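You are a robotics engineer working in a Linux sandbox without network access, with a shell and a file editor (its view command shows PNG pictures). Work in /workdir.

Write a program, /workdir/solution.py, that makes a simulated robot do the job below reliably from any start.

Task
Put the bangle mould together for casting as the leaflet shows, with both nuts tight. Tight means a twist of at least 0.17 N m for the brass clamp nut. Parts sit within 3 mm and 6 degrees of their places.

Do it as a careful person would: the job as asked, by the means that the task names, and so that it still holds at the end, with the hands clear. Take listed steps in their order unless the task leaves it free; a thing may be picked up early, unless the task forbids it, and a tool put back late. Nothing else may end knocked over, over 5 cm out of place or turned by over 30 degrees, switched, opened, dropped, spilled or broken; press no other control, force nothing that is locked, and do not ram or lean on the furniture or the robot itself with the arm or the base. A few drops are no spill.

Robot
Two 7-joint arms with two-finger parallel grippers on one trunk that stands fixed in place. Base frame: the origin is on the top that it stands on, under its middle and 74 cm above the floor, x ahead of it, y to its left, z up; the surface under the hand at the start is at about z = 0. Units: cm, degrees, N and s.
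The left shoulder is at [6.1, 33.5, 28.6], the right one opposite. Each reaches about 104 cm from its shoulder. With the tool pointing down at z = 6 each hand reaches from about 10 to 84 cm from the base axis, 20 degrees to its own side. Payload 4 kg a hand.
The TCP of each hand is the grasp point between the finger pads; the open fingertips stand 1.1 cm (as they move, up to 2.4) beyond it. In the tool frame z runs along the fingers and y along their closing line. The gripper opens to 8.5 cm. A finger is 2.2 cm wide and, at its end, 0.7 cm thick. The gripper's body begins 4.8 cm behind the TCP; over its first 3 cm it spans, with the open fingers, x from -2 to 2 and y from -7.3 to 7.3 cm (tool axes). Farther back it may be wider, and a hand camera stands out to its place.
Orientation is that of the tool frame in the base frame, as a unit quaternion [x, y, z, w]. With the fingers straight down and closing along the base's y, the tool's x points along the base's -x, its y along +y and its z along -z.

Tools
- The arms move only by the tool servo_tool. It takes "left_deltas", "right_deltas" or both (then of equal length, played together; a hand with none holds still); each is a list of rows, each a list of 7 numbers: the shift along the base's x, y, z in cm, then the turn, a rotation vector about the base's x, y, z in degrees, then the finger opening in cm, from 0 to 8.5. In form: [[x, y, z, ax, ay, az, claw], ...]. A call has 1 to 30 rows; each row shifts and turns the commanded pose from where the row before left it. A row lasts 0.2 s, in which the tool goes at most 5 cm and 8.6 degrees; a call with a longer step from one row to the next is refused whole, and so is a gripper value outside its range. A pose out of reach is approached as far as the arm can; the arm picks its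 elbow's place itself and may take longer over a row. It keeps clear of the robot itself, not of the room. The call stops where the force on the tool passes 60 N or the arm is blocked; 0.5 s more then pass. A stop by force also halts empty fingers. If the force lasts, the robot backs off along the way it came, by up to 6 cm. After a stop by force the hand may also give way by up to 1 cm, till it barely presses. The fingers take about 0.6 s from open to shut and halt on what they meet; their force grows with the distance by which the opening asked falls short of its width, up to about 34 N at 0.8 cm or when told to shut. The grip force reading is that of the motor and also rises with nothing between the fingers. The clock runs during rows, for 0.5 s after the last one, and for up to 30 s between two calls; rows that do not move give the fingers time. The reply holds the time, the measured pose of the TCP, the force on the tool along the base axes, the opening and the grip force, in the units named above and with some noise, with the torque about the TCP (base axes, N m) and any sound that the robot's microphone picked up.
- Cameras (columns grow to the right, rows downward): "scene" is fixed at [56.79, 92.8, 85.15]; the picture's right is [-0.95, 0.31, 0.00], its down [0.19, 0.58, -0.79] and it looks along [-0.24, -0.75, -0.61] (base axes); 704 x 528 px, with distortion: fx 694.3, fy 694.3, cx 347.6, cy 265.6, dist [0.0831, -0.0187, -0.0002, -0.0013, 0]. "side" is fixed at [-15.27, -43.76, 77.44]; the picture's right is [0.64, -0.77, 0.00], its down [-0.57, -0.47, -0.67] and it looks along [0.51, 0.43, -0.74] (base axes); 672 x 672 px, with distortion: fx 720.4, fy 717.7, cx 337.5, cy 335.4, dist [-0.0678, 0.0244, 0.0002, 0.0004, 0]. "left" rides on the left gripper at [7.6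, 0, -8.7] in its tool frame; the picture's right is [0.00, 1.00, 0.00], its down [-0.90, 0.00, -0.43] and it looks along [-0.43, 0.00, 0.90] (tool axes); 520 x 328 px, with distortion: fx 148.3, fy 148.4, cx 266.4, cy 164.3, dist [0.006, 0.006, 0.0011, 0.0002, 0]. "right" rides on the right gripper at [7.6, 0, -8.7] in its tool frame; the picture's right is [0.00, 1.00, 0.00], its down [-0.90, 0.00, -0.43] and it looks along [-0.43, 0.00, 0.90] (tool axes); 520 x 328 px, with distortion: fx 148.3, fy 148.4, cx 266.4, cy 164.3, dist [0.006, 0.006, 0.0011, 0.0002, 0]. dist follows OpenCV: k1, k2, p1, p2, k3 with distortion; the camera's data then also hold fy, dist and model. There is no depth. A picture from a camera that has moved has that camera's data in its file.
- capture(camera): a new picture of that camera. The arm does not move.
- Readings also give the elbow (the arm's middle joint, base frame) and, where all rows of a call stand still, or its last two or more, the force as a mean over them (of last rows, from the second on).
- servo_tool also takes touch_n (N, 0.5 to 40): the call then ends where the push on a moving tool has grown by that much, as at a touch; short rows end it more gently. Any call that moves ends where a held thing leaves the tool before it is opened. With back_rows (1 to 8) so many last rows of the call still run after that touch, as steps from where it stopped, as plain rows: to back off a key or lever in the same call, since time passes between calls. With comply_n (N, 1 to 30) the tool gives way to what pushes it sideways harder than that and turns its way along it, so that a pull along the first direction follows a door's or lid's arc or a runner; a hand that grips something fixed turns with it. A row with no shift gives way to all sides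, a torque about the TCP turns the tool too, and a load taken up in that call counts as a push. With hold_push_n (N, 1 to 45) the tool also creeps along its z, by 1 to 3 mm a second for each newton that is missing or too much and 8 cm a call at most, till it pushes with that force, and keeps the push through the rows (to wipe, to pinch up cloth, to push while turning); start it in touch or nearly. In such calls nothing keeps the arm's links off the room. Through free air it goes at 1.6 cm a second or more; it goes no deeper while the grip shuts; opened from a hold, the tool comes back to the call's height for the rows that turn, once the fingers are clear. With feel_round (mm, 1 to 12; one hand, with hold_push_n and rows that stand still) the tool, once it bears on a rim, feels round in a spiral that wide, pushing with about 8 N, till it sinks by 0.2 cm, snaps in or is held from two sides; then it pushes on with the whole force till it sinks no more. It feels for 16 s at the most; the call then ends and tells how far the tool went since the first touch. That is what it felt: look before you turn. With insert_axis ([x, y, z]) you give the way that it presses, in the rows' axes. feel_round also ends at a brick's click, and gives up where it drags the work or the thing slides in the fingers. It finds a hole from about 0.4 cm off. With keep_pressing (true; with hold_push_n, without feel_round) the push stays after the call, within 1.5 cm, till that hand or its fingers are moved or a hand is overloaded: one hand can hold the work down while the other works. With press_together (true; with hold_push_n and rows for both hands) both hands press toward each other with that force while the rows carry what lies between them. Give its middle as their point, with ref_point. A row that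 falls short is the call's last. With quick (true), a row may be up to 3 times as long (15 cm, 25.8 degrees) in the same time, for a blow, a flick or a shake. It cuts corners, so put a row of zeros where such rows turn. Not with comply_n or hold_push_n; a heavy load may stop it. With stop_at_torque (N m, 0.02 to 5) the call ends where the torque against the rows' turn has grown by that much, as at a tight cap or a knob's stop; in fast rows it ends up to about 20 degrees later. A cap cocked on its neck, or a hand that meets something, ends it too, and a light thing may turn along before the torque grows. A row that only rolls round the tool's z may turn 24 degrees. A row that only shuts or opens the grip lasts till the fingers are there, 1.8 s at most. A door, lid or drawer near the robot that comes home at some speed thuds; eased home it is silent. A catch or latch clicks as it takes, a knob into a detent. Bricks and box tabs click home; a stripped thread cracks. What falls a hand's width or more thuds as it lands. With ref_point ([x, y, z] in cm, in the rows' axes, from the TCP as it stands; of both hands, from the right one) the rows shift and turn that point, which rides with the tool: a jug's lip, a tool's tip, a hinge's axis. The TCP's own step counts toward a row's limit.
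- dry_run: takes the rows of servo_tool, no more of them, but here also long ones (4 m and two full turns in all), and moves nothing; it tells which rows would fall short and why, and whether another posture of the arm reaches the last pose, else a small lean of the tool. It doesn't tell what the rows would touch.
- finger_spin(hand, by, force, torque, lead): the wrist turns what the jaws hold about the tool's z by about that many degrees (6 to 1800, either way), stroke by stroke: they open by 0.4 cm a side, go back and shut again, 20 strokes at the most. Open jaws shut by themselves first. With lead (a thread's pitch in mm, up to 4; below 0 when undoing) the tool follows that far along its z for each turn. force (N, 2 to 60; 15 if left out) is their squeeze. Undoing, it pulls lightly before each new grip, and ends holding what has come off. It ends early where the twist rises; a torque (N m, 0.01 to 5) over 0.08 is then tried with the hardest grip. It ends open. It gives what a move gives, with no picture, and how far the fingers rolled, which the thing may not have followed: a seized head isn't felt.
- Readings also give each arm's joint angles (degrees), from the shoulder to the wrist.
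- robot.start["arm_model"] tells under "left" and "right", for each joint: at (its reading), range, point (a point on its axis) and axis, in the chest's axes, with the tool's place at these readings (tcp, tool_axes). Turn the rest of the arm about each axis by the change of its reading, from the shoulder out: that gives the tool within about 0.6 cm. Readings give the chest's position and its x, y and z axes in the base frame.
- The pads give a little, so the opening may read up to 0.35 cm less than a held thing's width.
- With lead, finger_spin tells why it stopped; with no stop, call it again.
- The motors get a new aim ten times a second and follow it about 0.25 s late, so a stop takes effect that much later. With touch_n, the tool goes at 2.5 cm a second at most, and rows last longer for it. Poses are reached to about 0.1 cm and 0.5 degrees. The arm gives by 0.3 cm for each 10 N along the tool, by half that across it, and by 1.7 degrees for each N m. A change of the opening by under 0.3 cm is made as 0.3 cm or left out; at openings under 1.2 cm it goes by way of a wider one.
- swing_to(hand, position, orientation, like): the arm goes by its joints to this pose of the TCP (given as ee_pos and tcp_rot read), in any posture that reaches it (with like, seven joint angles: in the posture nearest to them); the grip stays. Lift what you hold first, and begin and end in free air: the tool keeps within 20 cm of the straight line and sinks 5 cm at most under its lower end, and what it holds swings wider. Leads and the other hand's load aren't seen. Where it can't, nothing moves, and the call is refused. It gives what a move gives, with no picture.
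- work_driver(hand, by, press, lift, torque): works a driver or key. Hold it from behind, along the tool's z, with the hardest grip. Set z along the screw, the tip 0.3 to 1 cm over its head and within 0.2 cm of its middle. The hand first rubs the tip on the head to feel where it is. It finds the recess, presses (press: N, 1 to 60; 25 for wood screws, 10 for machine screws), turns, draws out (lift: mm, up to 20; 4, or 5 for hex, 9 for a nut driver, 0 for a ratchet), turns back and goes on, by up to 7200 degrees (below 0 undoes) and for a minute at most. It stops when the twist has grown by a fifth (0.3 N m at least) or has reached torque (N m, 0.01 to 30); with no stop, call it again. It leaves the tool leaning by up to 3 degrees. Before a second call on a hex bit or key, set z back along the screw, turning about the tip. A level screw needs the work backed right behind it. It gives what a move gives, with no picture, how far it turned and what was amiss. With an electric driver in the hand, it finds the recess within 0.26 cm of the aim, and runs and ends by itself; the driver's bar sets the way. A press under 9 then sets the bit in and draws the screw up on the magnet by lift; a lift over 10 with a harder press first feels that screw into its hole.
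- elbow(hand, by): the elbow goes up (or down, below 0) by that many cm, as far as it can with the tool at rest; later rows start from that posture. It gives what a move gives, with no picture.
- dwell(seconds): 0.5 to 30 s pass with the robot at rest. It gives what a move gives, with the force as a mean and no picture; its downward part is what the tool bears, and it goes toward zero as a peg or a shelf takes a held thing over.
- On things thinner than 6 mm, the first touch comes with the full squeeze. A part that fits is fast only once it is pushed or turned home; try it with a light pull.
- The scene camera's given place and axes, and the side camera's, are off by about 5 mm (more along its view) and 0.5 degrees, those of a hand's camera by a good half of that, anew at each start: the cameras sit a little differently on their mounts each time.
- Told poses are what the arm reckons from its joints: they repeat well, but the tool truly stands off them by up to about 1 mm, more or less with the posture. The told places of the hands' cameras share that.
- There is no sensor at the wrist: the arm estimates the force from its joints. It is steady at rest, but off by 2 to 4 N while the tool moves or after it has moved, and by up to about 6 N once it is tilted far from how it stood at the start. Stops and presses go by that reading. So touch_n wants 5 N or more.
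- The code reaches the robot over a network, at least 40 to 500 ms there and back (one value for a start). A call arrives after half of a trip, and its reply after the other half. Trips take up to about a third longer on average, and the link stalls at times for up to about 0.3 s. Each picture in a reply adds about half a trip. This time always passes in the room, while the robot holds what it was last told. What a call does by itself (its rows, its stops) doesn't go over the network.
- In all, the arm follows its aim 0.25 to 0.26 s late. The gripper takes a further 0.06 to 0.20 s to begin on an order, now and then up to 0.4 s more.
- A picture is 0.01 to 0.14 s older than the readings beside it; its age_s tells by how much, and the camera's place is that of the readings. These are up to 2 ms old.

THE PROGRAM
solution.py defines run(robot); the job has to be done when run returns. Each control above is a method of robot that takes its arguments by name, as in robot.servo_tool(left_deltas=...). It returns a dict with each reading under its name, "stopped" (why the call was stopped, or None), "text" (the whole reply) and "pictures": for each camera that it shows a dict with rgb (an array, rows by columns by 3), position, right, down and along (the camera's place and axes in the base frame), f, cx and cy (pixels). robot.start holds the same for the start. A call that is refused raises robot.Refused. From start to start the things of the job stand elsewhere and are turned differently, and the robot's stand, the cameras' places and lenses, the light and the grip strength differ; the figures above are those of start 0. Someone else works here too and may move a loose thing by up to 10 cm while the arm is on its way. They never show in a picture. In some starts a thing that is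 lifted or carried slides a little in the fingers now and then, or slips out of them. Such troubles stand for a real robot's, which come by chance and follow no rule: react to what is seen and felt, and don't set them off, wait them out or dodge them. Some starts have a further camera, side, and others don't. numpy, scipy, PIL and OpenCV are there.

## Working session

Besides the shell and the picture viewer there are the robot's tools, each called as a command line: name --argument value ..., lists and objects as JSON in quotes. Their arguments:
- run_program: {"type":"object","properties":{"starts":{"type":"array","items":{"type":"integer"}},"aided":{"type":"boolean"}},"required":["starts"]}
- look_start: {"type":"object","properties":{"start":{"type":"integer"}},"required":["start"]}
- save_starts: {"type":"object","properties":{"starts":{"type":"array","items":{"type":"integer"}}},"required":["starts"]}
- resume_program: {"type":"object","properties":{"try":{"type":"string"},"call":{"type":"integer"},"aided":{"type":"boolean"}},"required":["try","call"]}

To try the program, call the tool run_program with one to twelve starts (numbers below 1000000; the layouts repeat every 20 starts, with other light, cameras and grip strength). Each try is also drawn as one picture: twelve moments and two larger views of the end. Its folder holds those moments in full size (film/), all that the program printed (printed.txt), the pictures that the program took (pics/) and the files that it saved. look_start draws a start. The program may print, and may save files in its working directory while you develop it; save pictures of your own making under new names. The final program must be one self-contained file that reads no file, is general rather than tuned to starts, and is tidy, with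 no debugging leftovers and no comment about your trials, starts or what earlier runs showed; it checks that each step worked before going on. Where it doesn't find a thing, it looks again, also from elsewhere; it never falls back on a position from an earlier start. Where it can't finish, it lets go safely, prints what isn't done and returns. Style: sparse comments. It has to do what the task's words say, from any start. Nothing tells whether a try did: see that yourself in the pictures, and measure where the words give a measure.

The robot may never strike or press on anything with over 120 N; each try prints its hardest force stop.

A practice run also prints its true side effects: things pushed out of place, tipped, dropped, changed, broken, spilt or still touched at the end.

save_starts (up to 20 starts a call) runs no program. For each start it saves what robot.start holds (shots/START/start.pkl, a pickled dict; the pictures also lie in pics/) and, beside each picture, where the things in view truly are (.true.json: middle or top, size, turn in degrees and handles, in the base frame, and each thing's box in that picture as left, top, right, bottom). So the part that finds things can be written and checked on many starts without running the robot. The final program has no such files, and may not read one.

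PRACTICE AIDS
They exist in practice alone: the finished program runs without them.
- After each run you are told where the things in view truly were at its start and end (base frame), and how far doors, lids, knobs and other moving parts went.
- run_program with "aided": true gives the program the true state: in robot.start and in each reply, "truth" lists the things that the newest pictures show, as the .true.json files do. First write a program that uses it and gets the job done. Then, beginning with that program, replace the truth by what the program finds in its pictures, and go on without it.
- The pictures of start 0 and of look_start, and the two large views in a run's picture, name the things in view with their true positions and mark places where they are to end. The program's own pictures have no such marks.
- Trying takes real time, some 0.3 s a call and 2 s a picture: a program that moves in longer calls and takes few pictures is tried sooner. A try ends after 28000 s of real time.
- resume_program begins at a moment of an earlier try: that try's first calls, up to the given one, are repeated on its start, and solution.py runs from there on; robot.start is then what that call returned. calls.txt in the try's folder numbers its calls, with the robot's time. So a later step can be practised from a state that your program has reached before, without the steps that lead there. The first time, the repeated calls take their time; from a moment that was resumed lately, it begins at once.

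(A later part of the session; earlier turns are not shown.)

```bash
cd /workdir && sed -n '/^# -* finding/,/^# -* the job/p' solution.py | head -260; sed -n '/def assemble/,$p' solution.py
```

```text
# ---------------------------------------------------------------- finding parts

SURE, LIKELY, POSSIBLE = 0.65, 0.4, 0.27
FELT, LEAFLET_WIDTH = 0.5, 42


def distinct(guesses, count, apart):
    """The best of the (score, place, ...) guesses that are not near a better one."""
    kept = []
    for guess in sorted(guesses, key=lambda guess: -guess[0]):
        if len(kept) < count and all(np.linalg.norm((guess[1] - other[1])[:2]) > apart for other in kept):
            kept.append(guess)
    return kept


def around(point, radius):
    return point[:2] + np.array([[-radius], [radius]])


def edge_field(views, grid, channels):
    """The directions of the edges that the pictures show at the grid's points, as doubled angles."""
    field, count = 0, 0
    for view in views:
        pixels = view.project(grid)
        seen = cv2.erode(view.sample(view.clear, pixels), np.ones((7, 7))) > 0.99
        dy, dx = np.gradient(cv2.GaussianBlur(view.sample(view.rgb, pixels), (0, 0), 1.1) @ channels.T, axis=(0, 1))
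        edge = ((dx + 1j * dy) ** 2).sum(-1)
        field, count = field + seen * edge / (abs(edge) + 12), count + seen
    field = field / np.maximum(count, 1)
    return np.stack([field.real, field.imag], -1).astype(np.float32)


def level_guesses(kind, views, area, heights, count):
    """Level poses at which the part's top face has edges all round."""
    points, tangents = kind.shape.outline(1000 * UP + 0.1)
    guesses, cell = [], 0.25 if kind.big else 0.12
    rim = int(np.hypot(*(points - kind.middle)[:, :2].T).max() / cell) + 4
    xs, ys = (np.arange(low - rim * cell, high + rim * cell, cell) for low, high in area.T)
    for z in heights:
        grid = np.stack(np.meshgrid(xs, ys, z + np.percentile(points[:, 2], 75)), -1)[:, :, 0]
        field = edge_field(views, grid, kind.shape.channels)
        for yaw in [0] if kind.round else range(0, kind.period, 4):
            R = turn([0, 0, yaw])
            column, row, _ = np.round((points - kind.middle) @ R.T / cell).astype(int).T + rim
            doubled = 2 * np.radians(bearing((tangents @ R.T).T))
            kernel = np.zeros((2 * rim + 1, 2 * rim + 1, 2), np.float32)
            np.add.at(kernel, (row, column), -np.c_[np.cos(doubled), np.sin(doubled)] / len(points))
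            score = cv2.matchTemplate(field, kernel, cv2.TM_CCORR)
            for i, j in np.argwhere((score > 0.15) & (score == cv2.dilate(score, np.ones((15, 15))))):
                guesses.append((score[i, j], np.array([xs[j + rim], ys[i + rim], z + kind.middle[2]]), R))
    return [Part(kind, middle - R @ kind.middle, R) for _, middle, R in distinct(guesses, count, 6 * cell)]


def overlap(part, stencils):
    """How well the part's outline covers its colour, in the pictures that glare has spoilt least."""
    shares = []
    for view in stencils:
        shape = view.paint(part.hulls())
        if (shape & view.clear).sum() > 0.5 * shape.sum() > 0:
            near = (cv2.dilate(shape.astype(np.uint8), np.ones((13, 13))) > 0) & view.clear
            shares.append((shape & view.mask & near).sum() / ((shape | view.mask) & near).sum())
    return np.mean(np.sort(shares)[len(shares) // 3:]) if shares else 0.0


def colour_spots(kind, stencils, area, count):
    """Places at which the pictures agree on the part's colour."""
    masks, spots = [(view.mask & view.clear).astype(np.uint8) for view in stencils], []
    for view, mask in zip(stencils, masks):
        _, _, stats, centres = cv2.connectedComponentsWithStats(mask)
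        for centre in centres[1:][np.argsort(-stats[1:, 4])[:10]]:
            spots.append(view.at_height(np.tile(centre, (28, 1)), np.linspace(0.6, 7.4, 28)))
    spots, blur = np.reshape(spots, (-1, 3)), 25 if kind.big else 3 * kind.grasps[0].width ** 0.5
    spots = spots[((spots[:, :2] > area[0]) & (spots[:, :2] < area[1])).all(1)]
    for _ in range(count if len(spots) else 0):
        votes, seen = 0, 1.0
        for view, mask in zip(stencils, masks):
            pixels = view.project(spots)
            votes += np.sqrt(view.sample(cv2.GaussianBlur(np.float32(mask), (0, 0), blur), pixels))
            seen += view.sample(view.clear, pixels)
        spot = spots[(votes / seen).argmax()]
        if (votes / seen).max() < 0.15:
            return
        yield spot
        for view, mask in zip(stencils, masks):
            mask[grown(view.paint([spot + kind.points - kind.middle]), 4)] = 0


def climb(part, stencils):
    """Shift and turn the part step by step, wherever that makes it cover its colour better."""
    best = overlap(part, stencils)
    for size, step, sign in itertools.product((1, 1, 0.6, 0.4), np.diag([1, 1, 1.2, 12, 12, 12]), (1, -1)):
        candidate = Part(part.kind, *part.moved(size * sign * step))
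        cover = overlap(candidate, stencils)
        if cover > best:
            best, part.p, part.R = cover, candidate.p, candidate.R


def tipped_guesses(views, stencils, spot):
    """Ways in which the core may lie at the spot; its white is too patchy to fit it by colour."""
    turns = [turn(tilt * heading(way)) for tilt in (35, 85, CORE_TIPPED) for way in range(0, 360, 24)]
    parts = [Part(CORE, spot - R @ CORE.middle, R) for R in turns]
    for part in parts:
        part.p[2] -= part.heights.min() - FELT / 2
        part.pivot, part.freedom = CORE.middle, np.array([1, 1, 1, 20, 20, 20])
    parts = sorted(parts, key=lambda part: -overlap(part, stencils))[:12]
    fit(parts, views, (14, 10, 8, 6, 4))
    return sorted(parts, key=lambda part: -part.match)[:4]


def turned_guesses(kind, stencils, spot):
    """The attitudes in which the part covers its colour best at the spot; a small one either end first."""
    if kind.round:
        tilts, yaws = [(0, 0), (180, 0), *itertools.product((35, 85), range(0, 360, 24))], [0]
    else:
        tilts, yaws = [(0, 0), *itertools.product((20, 45), range(0, 360, 60))], range(0, kind.period, 20)
    turns = [turn(tilt * heading(way)) @ turn([0, 0, yaw]) for tilt, way in tilts for yaw in yaws]
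    parts = sorted((Part(kind, spot - R @ kind.middle, R) for R in turns), key=lambda part: -overlap(part, stencils))
    guesses, rests, half = [], np.array([0, 35, 90 if kind is VENT else 76, 180]), kind.grasps[0].at / 2
    for part in parts[:5]:
        part.pivot, part.freedom = kind.middle, np.array([1, 1, 1, 20, 20, 20])
        if kind.big:
            climb(part, stencils)
        fit([part], stencils, (10, 8, 6, 4, 3))
        if kind.big:
            guesses.append(part)
        for axis in () if kind.big else (part.R[:, 2], -part.R[:, 2]):
            tilt = rests[abs(rests - np.degrees(np.arccos(axis[2]))).argmin()]
            R = turn(tilt * heading(bearing(axis) + 90))
            if all(other.R[:, 2] @ R[:, 2] < 0.98 for other in guesses):
                guesses.append(Part(kind, part.at(half) - R @ half, R))
    return guesses


def polish(guess, views, stencils):
    """The guess fitted to the pictures, and rated. It stays level unless a tilt fits clearly better."""
    kind, fits = guess.kind, [guess]
    for tilt in [0] if kind is BASE else [0, 15]:
        part = Part(kind, fits[-1].p, fits[-1].R)
        part.pivot, part.freedom = kind.middle, np.array([1, 1, 0.7 * (kind is not BASE), tilt, tilt, 10])
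        fit([part], views, (6, 4, 3, 2, 2) if kind.big else (4, 3, 2, 2))
        sunk = max(0.0, -0.3 - part.heights.min())
        part.cover = overlap(part, stencils)
        doubt = (0.16 if part.R[2, 2] > 0.7 and not kind.big else 0.06) * bool(tilt or 0.7 < part.R[2, 2] < 0.9)
        doubt += 0.15 * (kind is VENT and part.R[2, 2] < -0.9)
        part.rating = part.match + (0.2 if kind.big else 0.5) * (part.cover - 0.8) - doubt - sunk / 2
        part.rating -= max(0.0, 0.4 - part.cover) * kind.big
        part.rating *= part.seen > 0.15
        fits.append(part)
    return max(fits[1:], key=lambda part: part.rating)


def face_ports(plate, views):
    """Turn the plate's frame round if the larger, darker port lies on the wrong side."""
    def shade(port):
        hole = np.concatenate([arc(port, radius, 12)[0] for radius in (0.15, 0.27, 0.36)])
        pixels = [view.project(plate.at(np.r_[hole, arc(port, 0.75, 12)[0]])) for view in views]
        blues = np.array([view.sample(view.rgb[..., 2], at) for view, at in zip(views, pixels)])
        seen = np.array([view.sample(view.clear, at).min() > 0.99 for view, at in zip(views, pixels)])
        return blues[:, :len(hole)].mean(1) / np.maximum(np.median(blues[:, len(hole):], 1), 1), seen

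    (large, seen), (small, also_seen) = shade(CONE_PORT), shade(VENT_PORT)
    if (large - small)[seen & also_seen].sum() > 0:
        plate.R = plate.R @ turn([0, 0, 180])


def face_spigot(vent, views, hints):
    """Turn a lying tube end for end if its spigot shows at the other end; where it is hidden, the hints decide."""
    def shown(part):
        spigot, body = part.hulls()
        pixels = [VENT.colour(view) & view.clear & view.paint([spigot]) & ~grown(view.paint([body]), 1)
                  for view in views]
        return np.sum(pixels) + sum(2 * hint.R[:, 2] @ part.R[:, 2] for hint in hints)

    other = Part(VENT, vent.at(4.72 * UP), vent.R @ turn([180, 0, 0]))
    if abs(vent.R[2, 2]) < 0.5 and shown(other) > shown(vent) + 3:
        vent.p, vent.R = other.p, other.R


def locate(kind, views, area, heights, count=1, hints=(), least=LIKELY):
    """Up to so many parts of a kind within the area (two corners), the surest first."""
    stencils = [view.stencil(kind) for view in views]
    found = [polish(hint, views, stencils) for hint in hints]

    def best(above):
        rated = [(part.rating, part.middle, part) for part in found if part.rating > above]
        return [part for _, _, part in distinct(rated, count, 2.0)]

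    if kind.big:
        found += [polish(guess, views, stencils) for guess in level_guesses(kind, views, area, heights, count + 2)]
    for spot in colour_spots(kind, stencils, area, count + 1 + 2 * (kind is CORE)) if kind is not BASE else ():
        if sum(part.upright for part in best(SURE)) == count:
            break
        levels = np.arange(0, max(1.0, spot[2] - kind.middle[2] + 1), 0.5)
        guesses = level_guesses(kind, views, around(spot, 2), levels, 2)
        for over in (0, 1) if kind.round else ():
            guesses.append(Part(kind, np.r_[spot[:2], 0.3 + kind.shape.height * over], turn([180 * over, 0, 0])))
        here = [polish(guess, views, stencils) for guess in guesses]
        if not any(part.rating > SURE for part in here):
            guesses = tipped_guesses(views, stencils, spot) if kind is CORE else turned_guesses(kind, stencils, spot)
            here += [polish(guess, views, stencils) for guess in guesses]
        found += here
    for part in found[:len(hints)]:
        part.rating = max(part.rating + 0.08, part.match - 0.12)
    parts = best(least)
    if parts and kind is PLATE:
        face_ports(parts[0], views)
    if parts and kind is VENT:
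        face_spigot(parts[0], views, hints)
    return parts


def find_leaflet(views):
    """The two ends of the leaflet's foot, a long step from wood to paper; None if it does not show."""
    ys, xs = np.meshgrid(np.arange(-55, 55, 0.25), np.arange(32, 60, 0.25))
    best, ends = 0.7, None
    for slope in np.arange(-0.16, 0.17, 0.01):
        grid, steps, seen = np.stack([xs + slope * ys, ys, 0 * ys], -1), 0, 0
        for view in views:
            pixels = view.project(grid)
            clear = cv2.erode(view.sample(view.clear, pixels), np.ones((7, 7))) > 0.99
            step = gaussian_filter1d(view.sample(view.blue, pixels), 1.5, axis=0, order=1)
            steps, seen = steps + clear * np.tanh(np.maximum(100 * step, 0) - 0.5), seen + clear
        score = cv2.blur(steps / np.maximum(seen, 1), (4 * LEAFLET_WIDTH, 1))
        if score.max() > best:
            middle, half = grid.reshape(-1, 3)[score.argmax()], np.array([slope, 1, 0]) * LEAFLET_WIDTH / 2
            best, ends = score.max(), np.array([middle - half, middle + half])
    return ends


def table_edge(views, sign):
    """How far to one side the table's top is seen to run on without a long edge."""
    ys = np.arange(42, 66, 0.25)
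    grid = np.stack(np.meshgrid(np.arange(3, 48, 0.5), sign * ys, 0), -1)[:, :, 0]
    steps, seen = 0, 0
    for view in views:
        pixels = view.project(grid)
        clear = cv2.erode(view.sample(view.clear, pixels), np.ones((9, 1))) > 0.99
        step = gaussian_filter1d(np.log(view.sample(view.rgb, pixels) + 4), 3, axis=0, order=1)
        steps, seen = steps + clear * np.linalg.norm(step, axis=2), seen + clear
    plain = (steps < 0.02 * seen).mean(1) > 0.2
    return ys[np.r_[plain[:-1], False].argmin()] - 0.5


# ---------------------------------------------------------------- the job
    def assemble(self):
        self.begin()
        goes, in_a_row = 0, 0
        while self.to_do():
            if goes == MOST_GOES:
                raise Trouble('too many steps had to be repeated')
            goes += 1
            try:
                self.free_hands()
                self.to_do()[0][1]()
                in_a_row = 0
                for arm in self.arms:
                    arm.tried, arm.shunned = [], []
            except Trouble:
                in_a_row += 1
                if in_a_row == MOST_IN_A_ROW:
                    raise

    def withdraw(self):
        """Put down what is still held and take both hands clear."""
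        for _ in range(3):
            with contextlib.suppress(Trouble):
                self.free_hands()
            for arm in self.arms:
                with contextlib.suppress(Trouble):
                    if arm.p[2] < 14:
                        arm.go(raised(arm.aim, 15 - arm.p[2]), 1.5)
                    self.park(arm)


def run(robot):
    job = Job(robot)
    try:
        job.assemble()
        print('The mould is put together and both nuts are tight.')
    except Exception as trouble:
        print(f'Stopped, as {trouble}. Not done: {", ".join(words for words, _ in job.to_do())}.')
    job.withdraw()
```

```bash
cd /workdir && cp solution.py w/solution_069.py && cp -r src w/src_069 && md5sum solution.py
```

```text
fae9e5d05f4a89669feea02e6d5b10ee  solution.py
```

run_program --starts '[272,273,274,276,277,278,279,280,281,283,284,295]'

```text
start 272: the program ran to its end; ended at 1201 s after 389 calls; force stops 0; side effects: none; picture: runs/069_start272/film.png
truly, at the start (base frame, cm): mould base plate middle [23.9, 8.8, 2.5], turned 175.0 degrees; mould core middle [18.6, 34.8, 3.2], turned 153.0 degrees; pink half shell middle [29.5, 33.9, 1.5], turned -84.0 degrees; pink half shell middle [30.6, 23.6, 1.5], turned 96.0 degrees; blue mould plate middle [29.8, -15.0, 1.6], turned -90.0 degrees; orange pouring cone middle [17.0, -29.9, 2.1], turned 106.0 degrees; green vent tube middle [27.9, -24.9, 2.5], turned -38.0 degrees; brass clamp nut middle [24.6, -6.3, 1.8], turned 95.0 degrees; brass clamp nut middle [28.7, -29.5, 1.3], turned -40.0 degrees; leaflet middle [51.0, -0.3, 13.3], turned -92.0 degrees; black felt tray middle [25.8, -15.0, 0.9], turned -90.0 degrees; grey felt tray middle [26.0, 28.3, 0.6], turned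 -84.0 degrees
truly, at the end (base frame, cm): mould base plate middle [23.9, 8.8, 2.5], turned 175.0 degrees; mould core middle [23.8, 8.7, 3.9], turned 78.0 degrees; pink half shell middle [21.0, 9.0, 2.2], turned 175.0 degrees; pink half shell middle [26.9, 8.6, 2.2], turned -4.0 degrees; blue mould plate middle [23.8, 8.7, 4.3], turned -5.0 degrees; orange pouring cone middle [24.1, 12.1, 5.3], turned 46.0 degrees; green vent tube middle [23.6, 5.3, 5.2], turned -9.0 degrees; brass clamp nut middle [28.8, 8.4, 5.3], turned 168.0 degrees; brass clamp nut middle [19.0, 9.2, 5.3], turned -16.0 degrees; grey felt tray middle [26.0, 28.3, 0.6], turned -84.0 degrees; black felt tray middle [25.8, -15.0, 0.9], turned -90.0 degrees; leaflet middle [51.0, -0.3, 13.3], turned -92.0 degrees
The mould is put together and both nuts are tight.

start 273: the program ran to its end; ended at 1114 s after 386 calls; force stops 0; side effects: none; picture: runs/069_start273/film.png
truly, at the start (base frame, cm): mould base plate middle [24.5, -6.2, 2.5], turned 119.0 degrees; mould core middle [24.6, 16.0, 3.2], turned -90.0 degrees; pink half shell middle [34.8, 21.2, 1.5], turned -90.0 degrees; pink half shell middle [34.8, 10.8, 1.5], turned 90.0 degrees; blue mould plate middle [35.3, -31.8, 1.6], turned -103.0 degrees; orange pouring cone middle [23.3, -23.5, 3.1], turned -90.0 degrees; green vent tube middle [28.2, -21.1, 2.5], turned 140.0 degrees; brass clamp nut middle [21.6, -36.9, 1.8], turned 26.0 degrees; brass clamp nut middle [23.7, -45.0, 1.3], turned -40.0 degrees; leaflet middle [58.4, -8.9, 13.3], turned -89.0 degrees; grey felt tray middle [30.8, 16.0, 0.6], turned -90.0 degrees; black felt tray middle [30.8, -30.0, 0.9], turned -90.0 degrees
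truly, at the end (base frame, cm): mould base plate middle [24.3, -6.2, 2.5], turned 119.0 degrees; mould core middle [24.3, -6.2, 3.9], turned -60.0 degrees; pink half shell middle [23.0, -3.6, 2.2], turned 119.0 degrees; pink half shell middle [25.8, -8.7, 2.2], turned -60.0 degrees; blue mould plate middle [24.3, -6.2, 4.3], turned -61.0 degrees; orange pouring cone middle [27.3, -4.5, 5.3], turned -90.0 degrees; green vent tube middle [21.3, -7.9, 5.2], turned 140.0 degrees; brass clamp nut middle [26.7, -10.4, 5.3], turned 125.0 degrees; brass clamp nut middle [21.9, -1.9, 5.3], turned 88.0 degrees; black felt tray middle [30.8, -30.0, 0.9], turned -90.0 degrees; grey felt tray middle [30.8, 16.0, 0.6], turned -90.0 degrees; leaflet middle [58.4, -8.9, 13.3], turned -89.0 degrees
The mould is put together and both nuts are tight.

start 274: the program ran to its end; ended at 1485 s after 519 calls; force stops 0; side effects: none; picture: runs/069_start274/film.png
truly, at the start (base frame, cm): mould base plate middle [31.1, 2.7, 2.5], turned 126.0 degrees; mould core middle [27.6, 32.2, 3.2], turned 96.0 degrees; pink half shell middle [38.6, 31.7, 1.5], turned -86.0 degrees; pink half shell middle [32.9, 22.1, 1.5], turned -61.0 degrees; blue mould plate middle [39.8, -20.0, 1.6], turned -90.0 degrees; orange pouring cone middle [41.9, -32.4, 1.1], turned -126.0 degrees; green vent tube middle [36.9, -12.2, 2.5], turned -13.0 degrees; brass clamp nut middle [26.7, -28.9, 1.8], turned -142.0 degrees; brass clamp nut middle [28.5, -34.3, 1.3], turned -171.0 degrees; black felt tray middle [35.8, -20.0, 0.9], turned -90.0 degrees; leaflet middle [59.9, -4.8, 13.3], turned -92.0 degrees; grey felt tray middle [35.1, 26.2, 0.6], turned -86.0 degrees
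truly, at the end (base frame, cm): mould base plate middle [31.1, 2.7, 2.5], turned 126.0 degrees; mould core middle [31.2, 2.7, 3.9], turned 59.0 degrees; pink half shell middle [32.8, 0.2, 2.2], turned -54.0 degrees; pink half shell middle [29.4, 5.1, 2.2], turned 125.0 degrees; blue mould plate middle [31.2, 2.7, 4.3], turned -55.0 degrees; orange pouring cone middle [34.0, 4.7, 5.3], turned 119.0 degrees; green vent tube middle [28.4, 0.7, 5.2], turned -87.0 degrees; brass clamp nut middle [28.3, 6.7, 5.3], turned -58.0 degrees; brass clamp nut middle [34.0, -1.3, 5.3], turned -57.0 degrees; grey felt tray middle [35.1, 26.2, 0.6], turned -86.0 degrees; black felt tray middle [35.8, -20.0, 0.9], turned -90.0 degrees
The mould is put together and both nuts are tight.

start 276: the program ran to its end; ended at 1221 s after 437 calls; force stops 0; side effects: none; picture: runs/069_start276/film.png
truly, at the start (base frame, cm): mould base plate middle [33.2, -0.9, 2.5], turned 44.0 degrees; mould core middle [23.2, 14.8, 3.2], turned -46.0 degrees; pink half shell middle [33.1, 25.7, 1.5], turned -170.0 degrees; pink half shell middle [34.6, 15.3, 1.5], turned 89.0 degrees; blue mould plate middle [33.6, -25.3, 1.6], turned 159.0 degrees; orange pouring cone middle [23.7, -16.4, 3.1], turned -94.0 degrees; green vent tube middle [26.2, -38.1, 2.0], turned -112.0 degrees; brass clamp nut middle [21.8, -38.0, 1.3], turned -173.0 degrees; brass clamp nut middle [34.5, -37.7, 1.3], turned -173.0 degrees; leaflet middle [56.8, -0.4, 13.3], turned -88.0 degrees; black felt tray middle [30.7, -23.4, 0.9], turned -94.0 degrees; grey felt tray middle [30.7, 20.6, 0.6], turned -92.0 degrees
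truly, at the end (base frame, cm): mould base plate middle [33.2, -0.9, 2.5], turned 44.0 degrees; mould core middle [33.2, -0.9, 3.9], turned -2.0 degrees; pink half shell middle [31.0, -3.0, 2.2], turned -136.0 degrees; pink half shell middle [35.2, 1.2, 2.2], turned 44.0 degrees; blue mould plate middle [33.2, -0.9, 4.3], turned -136.0 degrees; orange pouring cone middle [35.7, -3.4, 5.3], turned -25.0 degrees; green vent tube middle [30.7, 1.6, 5.2], turned 38.0 degrees; brass clamp nut middle [29.7, -4.3, 5.3], turned -3.0 degrees; brass clamp nut middle [36.7, 2.5, 5.3], turned -121.0 degrees; black felt tray middle [30.7, -23.4, 0.9], turned -94.0 degrees; grey felt tray middle [30.7, 20.6, 0.6], turned -92.0 degrees
The mould is put together and both nuts are tight.

start 277: the program ran to its end; ended at 1015 s after 380 calls; force stops 0; side effects: none; picture: runs/069_start277/film.png
truly, at the start (base frame, cm): mould base plate middle [29.7, 10.3, 2.5], turned -92.0 degrees; mould core middle [23.8, 26.3, 3.2], turned -126.0 degrees; pink half shell middle [34.8, 36.2, 1.5], turned -90.0 degrees; pink half shell middle [34.8, 25.8, 1.5], turned 90.0 degrees; blue mould plate middle [34.5, -13.2, 1.6], turned -85.0 degrees; orange pouring cone middle [26.0, -30.1, 2.1], turned -29.0 degrees; green vent tube middle [30.2, -21.7, 2.5], turned 42.0 degrees; brass clamp nut middle [21.9, -22.9, 1.8], turned 19.0 degrees; brass clamp nut middle [34.8, -22.8, 1.8], turned -121.0 degrees; leaflet middle [55.7, 15.8, 13.3], turned -92.0 degrees; grey felt tray middle [30.8, 31.0, 0.6], turned -90.0 degrees; black felt tray middle [30.5, -13.6, 0.9], turned -85.0 degrees
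truly, at the end (base frame, cm): mould base plate middle [29.7, 10.3, 2.5], turned -92.0 degrees; mould core middle [29.7, 10.3, 3.9], turned -156.0 degrees; pink half shell middle [29.6, 7.3, 2.2], turned -92.0 degrees; pink half shell middle [29.8, 13.3, 2.2], turned 88.0 degrees; blue mould plate middle [29.7, 10.4, 4.3], turned -92.0 degrees; orange pouring cone middle [33.2, 10.2, 5.3], turned -44.0 degrees; green vent tube middle [26.3, 10.5, 5.2], turned 88.0 degrees; brass clamp nut middle [29.9, 15.2, 5.3], turned -134.0 degrees; brass clamp nut middle [29.5, 5.4, 5.3], turned -44.0 degrees; grey felt tray middle [30.8, 31.0, 0.6], turned -90.0 degrees; black felt tray middle [30.5, -13.6, 0.9], turned -85.0 degrees; leaflet middle [55.7, 15.8, 13.3], turned -92.0 degrees
The mould is put together and both nuts are tight.

start 278: the program ran to its end; ended at 1076 s after 394 calls; force stops 0; side effects: none; picture: runs/069_start278/film.png
truly, at the start (base frame, cm): mould base plate middle [21.2, 4.2, 2.5], turned -73.0 degrees; mould core middle [18.5, 22.3, 3.2], turned 38.0 degrees; pink half shell middle [29.8, 31.2, 1.5], turned -90.0 degrees; pink half shell middle [29.8, 20.8, 1.5], turned 90.0 degrees; blue mould plate middle [29.8, -20.0, 1.6], turned -90.0 degrees; orange pouring cone middle [18.3, -13.5, 3.1], turned -90.0 degrees; green vent tube middle [22.1, -21.0, 2.5], turned -146.0 degrees; brass clamp nut middle [18.3, -28.3, 1.8], turned -64.0 degrees; brass clamp nut middle [23.4, -35.0, 1.3], turned -53.0 degrees; leaflet middle [52.0, -1.3, 13.3], turned -94.0 degrees; black felt tray middle [25.8, -20.0, 0.9], turned -90.0 degrees
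truly, at the end (base frame, cm): mould base plate middle [21.2, 4.2, 2.5], turned -73.0 degrees; mould core middle [21.2, 4.2, 3.9], turned 22.0 degrees; pink half shell middle [21.9, 1.4, 2.2], turned -72.0 degrees; pink half shell middle [20.3, 7.1, 2.2], turned 108.0 degrees; blue mould plate middle [21.1, 4.1, 4.3], turned -74.0 degrees; orange pouring cone middle [24.5, 5.1, 5.3], turned -129.0 degrees; green vent tube middle [17.9, 3.2, 5.2], turned -116.0 degrees; brass clamp nut middle [22.6, -0.5, 5.3], turned 6.0 degrees; brass clamp nut middle [19.8, 8.9, 5.3], turned 1.0 degrees; grey felt tray middle [25.8, 26.0, 0.6], turned -90.0 degrees; black felt tray middle [25.8, -20.0, 0.9], turned -90.0 degrees; leaflet middle [52.0, -1.3, 13.3], turned -94.0 degrees
The mould is put together and both nuts are tight.

start 279: the program ran to its end; ended at 1189 s after 384 calls; force stops 0; side effects: none; picture: runs/069_start279/film.png
truly, at the start (base frame, cm): mould base plate middle [22.9, 4.5, 2.5], turned 165.0 degrees; mould core middle [18.1, 25.9, 3.2], turned -89.0 degrees; pink half shell middle [24.7, 33.5, 1.5], turned 92.0 degrees; pink half shell middle [28.5, 20.9, 1.5], turned 91.0 degrees; blue mould plate middle [29.8, -20.0, 1.6], turned -90.0 degrees; orange pouring cone middle [25.4, -29.9, 2.6], turned -26.0 degrees; green vent tube middle [21.7, -19.2, 2.5], turned -110.0 degrees; brass clamp nut middle [21.8, -23.2, 1.8], turned -143.0 degrees; brass clamp nut middle [30.5, -28.9, 1.8], turned 58.0 degrees; leaflet middle [48.8, 6.9, 13.3], turned -89.0 degrees; black felt tray middle [25.8, -20.0, 0.9], turned -90.0 degrees; grey felt tray middle [24.3, 26.0, 0.6], turned -89.0 degrees
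truly, at the end (base frame, cm): mould base plate middle [22.8, 4.5, 2.5], turned 165.0 degrees; mould core middle [22.8, 4.4, 3.9], turned -119.0 degrees; pink half shell middle [25.7, 3.8, 2.2], turned -16.0 degrees; pink half shell middle [20.0, 5.3, 2.2], turned 164.0 degrees; blue mould plate middle [22.8, 4.4, 4.3], turned -15.0 degrees; orange pouring cone middle [23.7, 7.8, 5.3], turned 35.0 degrees; green vent tube middle [21.9, 1.1, 5.2], turned -125.0 degrees; brass clamp nut middle [18.1, 5.8, 5.3], turned 110.0 degrees; brass clamp nut middle [27.6, 3.2, 5.3], turned 21.0 degrees; grey felt tray middle [24.3, 26.0, 0.6], turned -89.0 degrees; black felt tray middle [25.8, -20.0, 0.9], turned -90.0 degrees; leaflet middle [48.8, 6.9, 13.3], turned -89.0 degrees
The mould is put together and both nuts are tight.

start 280: the program ran to its end; ended at 1310 s after 414 calls; force stops 0; side effects: none; picture: runs/069_start280/film.png
truly, at the start (base frame, cm): mould base plate middle [34.7, 2.3, 2.5], turned -111.0 degrees; mould core middle [22.7, 24.3, 3.2], turned 8.0 degrees; pink half shell middle [33.5, 30.0, 1.5], turned 176.0 degrees; pink half shell middle [32.8, 19.4, 1.5], turned 79.0 degrees; blue mould plate middle [34.8, -20.0, 1.6], turned -90.0 degrees; orange pouring cone middle [23.3, -13.5, 3.1], turned -90.0 degrees; green vent tube middle [24.5, -29.0, 2.5], turned 173.0 degrees; brass clamp nut middle [30.2, -32.5, 1.3], turned 23.0 degrees; brass clamp nut middle [29.1, -11.1, 1.8], turned 4.0 degrees; leaflet middle [55.8, 6.5, 13.3], turned -94.0 degrees; black felt tray middle [30.8, -20.0, 0.9], turned -90.0 degrees; grey felt tray middle [29.9, 25.3, 0.6], turned -101.0 degrees
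truly, at the end (base frame, cm): mould base plate middle [34.6, 2.3, 2.5], turned -111.0 degrees; mould core middle [34.7, 2.3, 3.9], turned -7.0 degrees; pink half shell middle [33.6, -0.5, 2.2], turned -111.0 degrees; pink half shell middle [35.7, 5.0, 2.2], turned 69.0 degrees; blue mould plate middle [34.6, 2.3, 4.3], turned -111.0 degrees; orange pouring cone middle [37.9, 1.1, 5.3], turned 165.0 degrees; green vent tube middle [31.4, 3.6, 5.2], turned -52.0 degrees; brass clamp nut middle [32.8, -2.2, 5.3], turned 79.0 degrees; brass clamp nut middle [36.4, 6.9, 5.3], turned -3.0 degrees; grey felt tray middle [29.9, 25.3, 0.6], turned -101.0 degrees; black felt tray middle [30.8, -20.0, 0.9], turned -90.0 degrees; leaflet middle [55.8, 6.5, 13.3], turned -94.0 degrees
The mould is put together and both nuts are tight.

start 281: the program ran to its end; ended at 1192 s after 476 calls; force stops 0; side effects: none; picture: runs/069_start281/film.png
truly, at the start (base frame, cm): mould base plate middle [26.1, -2.9, 2.5], turned 17.0 degrees; mould core middle [22.7, 22.0, 3.2], turned -100.0 degrees; pink half shell middle [33.9, 24.3, 1.5], turned 66.0 degrees; pink half shell middle [31.9, 15.2, 1.5], turned 80.0 degrees; blue mould plate middle [34.8, -25.0, 1.6], turned -90.0 degrees; orange pouring cone middle [25.8, -18.1, 2.6], turned 38.0 degrees; green vent tube middle [31.5, -33.5, 2.5], turned -170.0 degrees; brass clamp nut middle [23.3, -28.2, 1.8], turned -90.0 degrees; brass clamp nut middle [25.1, -37.7, 1.3], turned 28.0 degrees; leaflet middle [56.2, -8.8, 13.3], turned -86.0 degrees; grey felt tray middle [28.9, 21.0, 0.6], turned -100.0 degrees; black felt tray middle [30.8, -25.0, 0.9], turned -90.0 degrees
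truly, at the end (base frame, cm): mould base plate middle [26.1, -2.9, 2.5], turned 17.0 degrees; mould core middle [26.1, -2.9, 3.9], turned -130.0 degrees; pink half shell middle [28.9, -2.0, 2.2], turned 18.0 degrees; pink half shell middle [23.2, -3.7, 2.2], turned -162.0 degrees; blue mould plate middle [26.1, -3.0, 4.3], turned 17.0 degrees; orange pouring cone middle [25.1, 0.3, 5.3], turned 69.0 degrees; green vent tube middle [27.1, -6.2, 5.2], turned -139.0 degrees; brass clamp nut middle [21.4, -4.4, 5.3], turned -117.0 degrees; brass clamp nut middle [30.7, -1.5, 5.3], turned 44.0 degrees; black felt tray middle [30.8, -25.0, 0.9], turned -90.0 degrees; grey felt tray middle [28.9, 21.0, 0.6], turned -100.0 degrees; leaflet middle [56.2, -8.8, 13.3], turned -86.0 degrees
The mould is put together and both nuts are tight.

start 283: the program ran to its end; ended at 1521 s after 490 calls; force stops 0; side effects: none; picture: runs/069_start283/film.png
truly, at the start (base frame, cm): mould base plate middle [36.5, -2.2, 2.5], turned 134.0 degrees; mould core middle [28.2, 19.7, 3.2], turned -85.0 degrees; pink half shell middle [38.6, 25.0, 1.5], turned 101.0 degrees; pink half shell middle [38.8, 15.4, 1.5], turned 95.0 degrees; blue mould plate middle [39.8, -25.0, 1.6], turned -90.0 degrees; orange pouring cone middle [31.7, -17.2, 2.6], turned 81.0 degrees; green vent tube middle [32.4, -22.0, 1.1], turned -89.0 degrees; brass clamp nut middle [32.6, -38.0, 1.3], turned -70.0 degrees; brass clamp nut middle [27.8, -31.1, 1.8], turned -89.0 degrees; leaflet middle [61.6, -3.9, 13.3], turned -86.0 degrees; black felt tray middle [35.8, -25.0, 0.9], turned -90.0 degrees; grey felt tray middle [34.4, 20.2, 0.6], turned -85.0 degrees
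truly, at the end (base frame, cm): mould base plate middle [36.5, -2.2, 2.5], turned 134.0 degrees; mould core middle [36.5, -2.2, 3.9], turned -130.0 degrees; pink half shell middle [34.5, -0.2, 2.2], turned 134.0 degrees; pink half shell middle [38.6, -4.4, 2.2], turned -46.0 degrees; blue mould plate middle [36.5, -2.2, 4.3], turned -46.0 degrees; orange pouring cone middle [39.0, 0.2, 5.3], turned 98.0 degrees; green vent tube middle [34.1, -4.6, 5.2], turned 23.0 degrees; brass clamp nut middle [39.9, -5.7, 5.3], turned 103.0 degrees; brass clamp nut middle [33.1, 1.3, 5.3], turned 25.0 degrees; black felt tray middle [35.8, -25.0, 0.9], turned -90.0 degrees; grey felt tray middle [34.4, 20.2, 0.6], turned -85.0 degrees
The mould is put together and both nuts are tight.

start 284: the program ran to its end; ended at 1389 s after 519 calls; force stops 0; side effects: none; picture: runs/069_start284/film.png
truly, at the start (base frame, cm): mould base plate middle [31.7, 2.6, 2.5], turned -13.0 degrees; mould core middle [24.0, 18.4, 3.2], turned -37.0 degrees; pink half shell middle [34.6, 30.9, 1.5], turned -87.0 degrees; pink half shell middle [35.1, 20.6, 1.5], turned 93.0 degrees; blue mould plate middle [35.6, -17.8, 1.6], turned -85.0 degrees; orange pouring cone middle [24.9, -22.5, 1.6], turned 17.0 degrees; green vent tube middle [21.5, -34.0, 2.0], turned -166.0 degrees; brass clamp nut middle [34.6, -33.2, 1.3], turned -25.0 degrees; brass clamp nut middle [29.6, -32.3, 1.3], turned -16.0 degrees; leaflet middle [56.3, 6.6, 13.3], turned -90.0 degrees; grey felt tray middle [30.8, 25.6, 0.6], turned -87.0 degrees; black felt tray middle [31.6, -18.1, 0.9], turned -85.0 degrees
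truly, at the end (base frame, cm): mould base plate middle [31.7, 2.6, 2.5], turned -13.0 degrees; mould core middle [31.7, 2.6, 3.9], turned -35.0 degrees; pink half shell middle [28.8, 3.2, 2.2], turned 166.0 degrees; pink half shell middle [34.6, 1.9, 2.2], turned -15.0 degrees; blue mould plate middle [31.7, 2.6, 4.3], turned 167.0 degrees; orange pouring cone middle [30.9, -0.8, 5.3], turned -42.0 degrees; green vent tube middle [32.5, 6.0, 5.2], turned -79.0 degrees; brass clamp nut middle [26.9, 3.7, 5.3], turned 82.0 degrees; brass clamp nut middle [36.5, 1.5, 5.3], turned -58.0 degrees; grey felt tray middle [30.8, 25.6, 0.6], turned -87.0 degrees; black felt tray middle [31.6, -18.1, 0.9], turned -85.0 degrees; leaflet middle [56.3, 6.6, 13.3], turned -90.0 degrees
The mould is put together and both nuts are tight.

start 295: the program ran to its end; ended at 1208 s after 415 calls; force stops 0; side effects: none; picture: runs/069_start295/film.png
truly, at the start (base frame, cm): mould base plate middle [22.8, -2.7, 2.5], turned -169.0 degrees; mould core middle [18.3, 21.4, 3.2], turned -98.0 degrees; pink half shell middle [28.5, 23.6, 1.5], turned -94.0 degrees; pink half shell middle [27.7, 13.2, 1.5], turned 86.0 degrees; blue mould plate middle [29.3, -24.3, 1.6], turned -91.0 degrees; orange pouring cone middle [21.6, -20.5, 2.6], turned 87.0 degrees; green vent tube middle [30.7, -32.5, 2.5], turned -112.0 degrees; brass clamp nut middle [21.0, -25.4, 1.8], turned 4.0 degrees; brass clamp nut middle [23.2, -39.5, 1.3], turned -9.0 degrees; leaflet middle [50.0, -4.8, 13.3], turned -93.0 degrees; black felt tray middle [25.3, -24.2, 0.9], turned -91.0 degrees; grey felt tray middle [24.1, 18.7, 0.6], turned -94.0 degrees
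truly, at the end (base frame, cm): mould base plate middle [22.7, -2.7, 2.5], turned -169.0 degrees; mould core middle [22.8, -2.7, 3.9], turned -113.0 degrees; pink half shell middle [20.0, -3.2, 2.2], turned -168.0 degrees; pink half shell middle [25.7, -2.1, 2.2], turned 12.0 degrees; blue mould plate middle [22.8, -2.8, 4.3], turned 11.0 degrees; orange pouring cone middle [22.1, 0.6, 5.3], turned -72.0 degrees; green vent tube middle [23.5, -6.1, 5.2], turned -82.0 degrees; brass clamp nut middle [17.9, -3.7, 5.3], turned -73.0 degrees; brass clamp nut middle [27.6, -1.8, 5.3], turned 18.0 degrees; black felt tray middle [25.3, -24.2, 0.9], turned -91.0 degrees; grey felt tray middle [24.1, 18.7, 0.6], turned -94.0 degrees; leaflet middle [50.0, -4.8, 13.3], turned -93.0 degrees
The mould is put together and both nuts are tight.
```

```bash
cd /workdir; md5sum solution.py w/solution_069.py; ls runs | grep 069; ls runs/069_start274; for d in runs/069_start*; do echo $d; cat $d/printed.txt | tail -5; done
```

```text
fae9e5d05f4a89669feea02e6d5b10ee  solution.py
fae9e5d05f4a89669feea02e6d5b10ee  w/solution_069.py
069_start272
069_start273
069_start274
069_start276
069_start277
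069_start278
069_start279
069_start280
069_start281
069_start283
069_start284
069_start295
calls.txt
film
film.png
pics
printed.txt
solution.py
runs/069_start272
The mould is put together and both nuts are tight.
runs/069_start273
The mould is put together and both nuts are tight.
runs/069_start274
The mould is put together and both nuts are tight.
runs/069_start276
The mould is put together and both nuts are tight.
runs/069_start277
The mould is put together and both nuts are tight.
runs/069_start278
The mould is put together and both nuts are tight.
runs/069_start279
The mould is put together and both nuts are tight.
runs/069_start280
The mould is put together and both nuts are tight.
runs/069_start281
The mould is put together and both nuts are tight.
runs/069_start283
The mould is put together and both nuts are tight.
runs/069_start284
The mould is put together and both nuts are tight.
runs/069_start295
The mould is put together and both nuts are tight.
```

View /workdir/runs/069_start274/film.png

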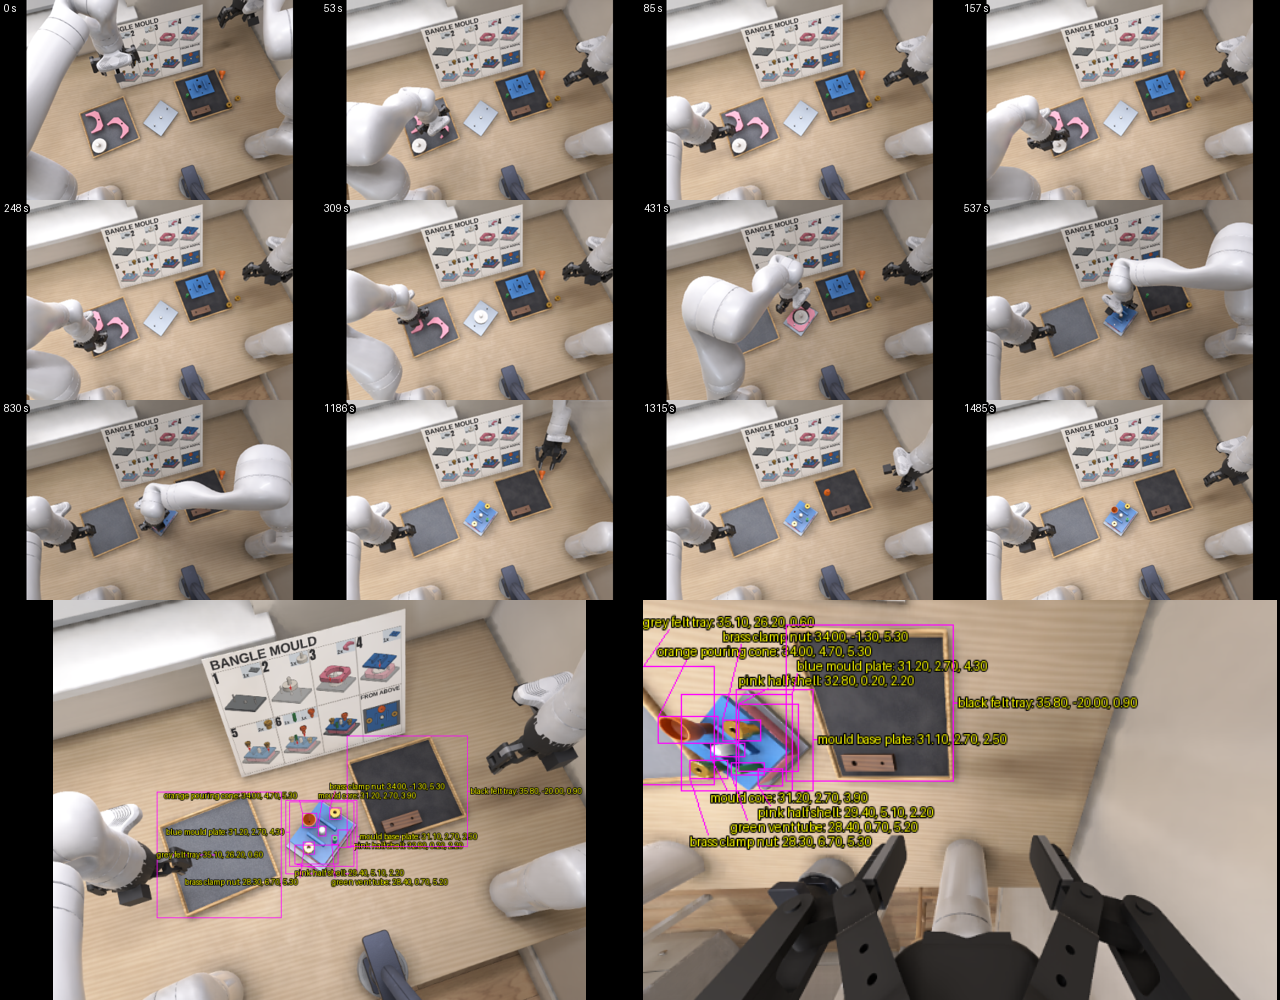

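View /workdir/runs/069_start284/film.png

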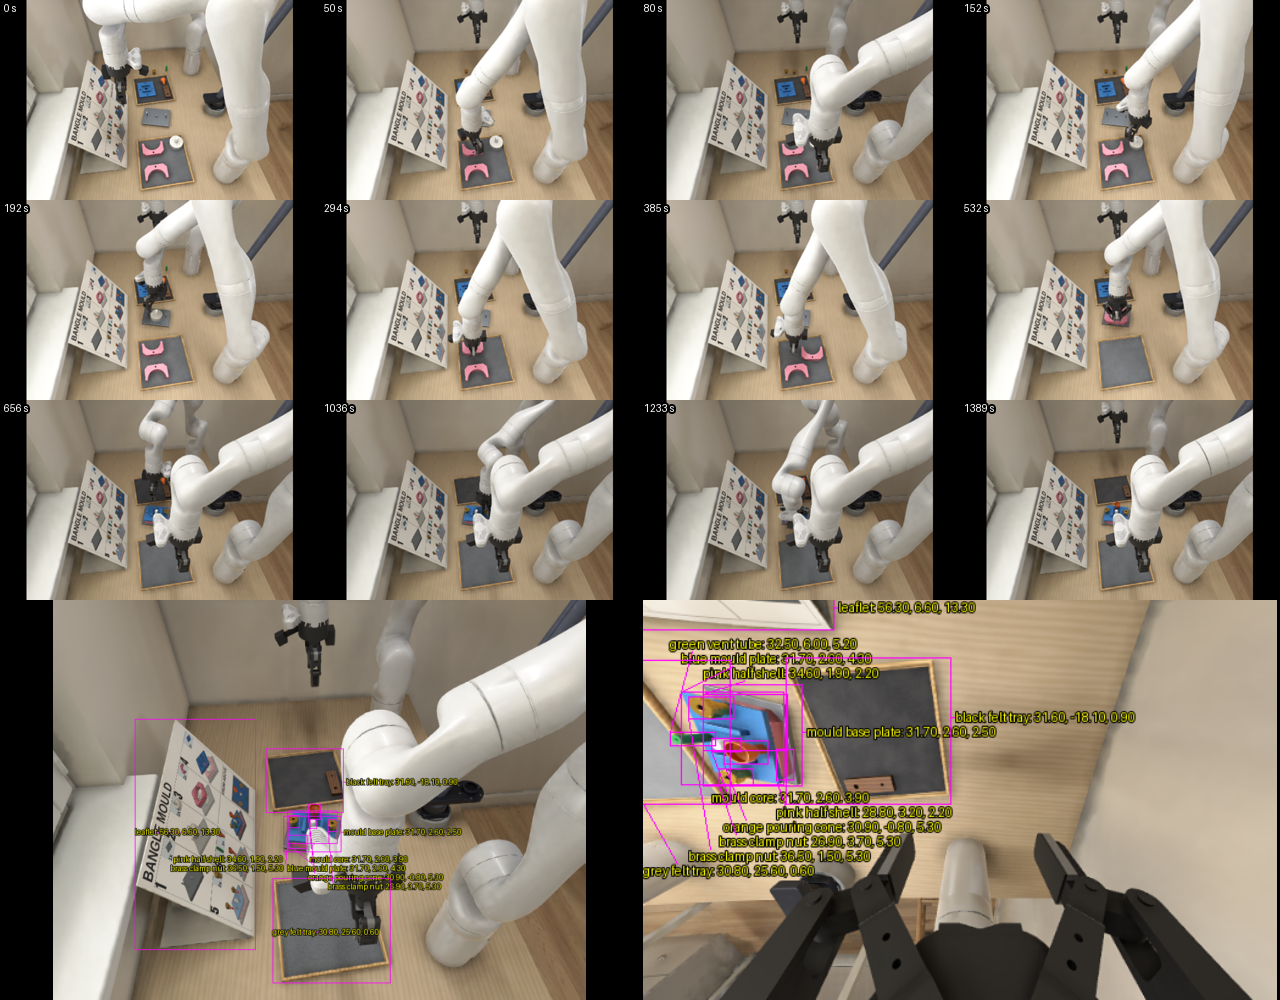

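```bash
cd /workdir; head -c 3000 runs/069_start274/calls.txt; echo; ls runs/069_start274/pics | wc -l; wc -l solution.py
```

```text
1 1.2 s servo_tool
2 2.7 s servo_tool
3 11.1 s swing_to
4 20.1 s swing_to
5 24.1 s swing_to
6 24.4 s capture
7 26.8 s swing_to
8 27.1 s capture
9 30.4 s swing_to
10 30.7 s capture
11 34.9 s swing_to
12 35.3 s capture
13 37.6 s swing_to
14 37.9 s capture
15 41.1 s swing_to
16 41.4 s capture
17 53.4 s swing_to
18 53.7 s capture
19 59.6 s swing_to
20 60.0 s capture
21 65.7 s swing_to
22 66.1 s capture
23 71.9 s swing_to
24 72.2 s capture
25 85.1 s swing_to
26 93.0 s swing_to
27 93.3 s capture
28 99.1 s swing_to
29 99.4 s capture
30 105.2 s swing_to
31 105.6 s capture
32 111.3 s swing_to
33 111.6 s capture
34 149.3 s swing_to
35 151.7 s swing_to
36 152.0 s capture
37 154.8 s servo_tool
38 155.2 s capture
39 157.2 s servo_tool
40 157.6 s capture
41 161.4 s servo_tool
42 162.6 s servo_tool
43 165.2 s servo_tool
44 167.2 s servo_tool
45 169.1 s servo_tool
46 169.5 s capture
47 171.4 s servo_tool
48 171.7 s capture
49 173.8 s servo_tool
50 175.7 s servo_tool
51 177.3 s servo_tool
52 179.1 s servo_tool
53 184.4 s swing_to
54 184.8 s capture
55 187.1 s swing_to
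56 187.5 s capture
57 190.7 s swing_to
58 191.0 s capture
59 196.7 s swing_to
60 197.0 s capture
61 199.3 s swing_to
62 199.7 s capture
63 202.9 s swing_to
64 203.2 s capture
65 234.9 s swing_to
66 235.2 s capture
67 238.0 s servo_tool
68 238.4 s capture
69 240.4 s servo_tool
70 240.8 s capture
71 244.4 s servo_tool
72 245.7 s servo_tool
73 248.3 s servo_tool
74 250.4 s servo_tool
75 252.0 s servo_tool
76 252.3 s capture
77 254.3 s servo_tool
78 254.7 s capture
79 256.6 s servo_tool
80 259.9 s swing_to
81 261.2 s servo_tool
82 261.5 s capture
83 263.8 s servo_tool
84 264.1 s capture
85 266.3 s servo_tool
86 266.6 s capture
87 268.9 s servo_tool
88 269.2 s capture
89 270.8 s servo_tool
90 274.1 s servo_tool
91 275.7 s servo_tool
92 277.8 s servo_tool
93 279.3 s swing_to
94 279.7 s capture
95 281.9 s servo_tool
96 282.3 s capture
97 284.3 s servo_tool
98 284.7 s capture
99 292.9 s swing_to
100 294.2 s servo_tool
101 294.6 s capture
102 296.8 s servo_tool
103 297.1 s capture
104 299.1 s servo_tool
105 299.5 s capture
106 302.6 s servo_tool
107 303.9 s servo_tool
108 306.5 s servo_tool
109 308.5 s servo_tool
110 310.6 s servo_tool
111 310.9 s capture
112 312.9 s servo_tool
113 313.3 s capture
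114 315.1 s servo_tool
115 320.4 s swing_to
116 320.7 s capture
117 323.0 s servo_tool
118 323.4 s capture
119 325.4 s servo_tool
120 325.8 s capture
121 327.7 s servo_tool
122 328.1 s capture
123 329.6 s servo_tool
124 333.2 s servo_tool
125 335.3 s servo_tool
126 337.1 s servo_tool
127 338.5 s servo_tool
128 340.4 s servo_tool
129 344.0 s servo_tool
130 346.0 s servo_tool
131 347.6 s swing_to
132 348.0 s capture
133 350.2 s servo_tool
134 350.6 s capture
135 352.6 s servo_tool
136 353.0 s capture
137 357.7 s swing_to
138 358.1 s capture
139 360.1 s servo_tool
140 360.5 s capture
141 362.6 s servo_tool
142 362.9 s capture
143 366.1 s servo_tool
144 367.4 s servo_tool
145 370.9 s servo_tool
146 372.7 s servo_tool
1
322
1812 solution.py
```

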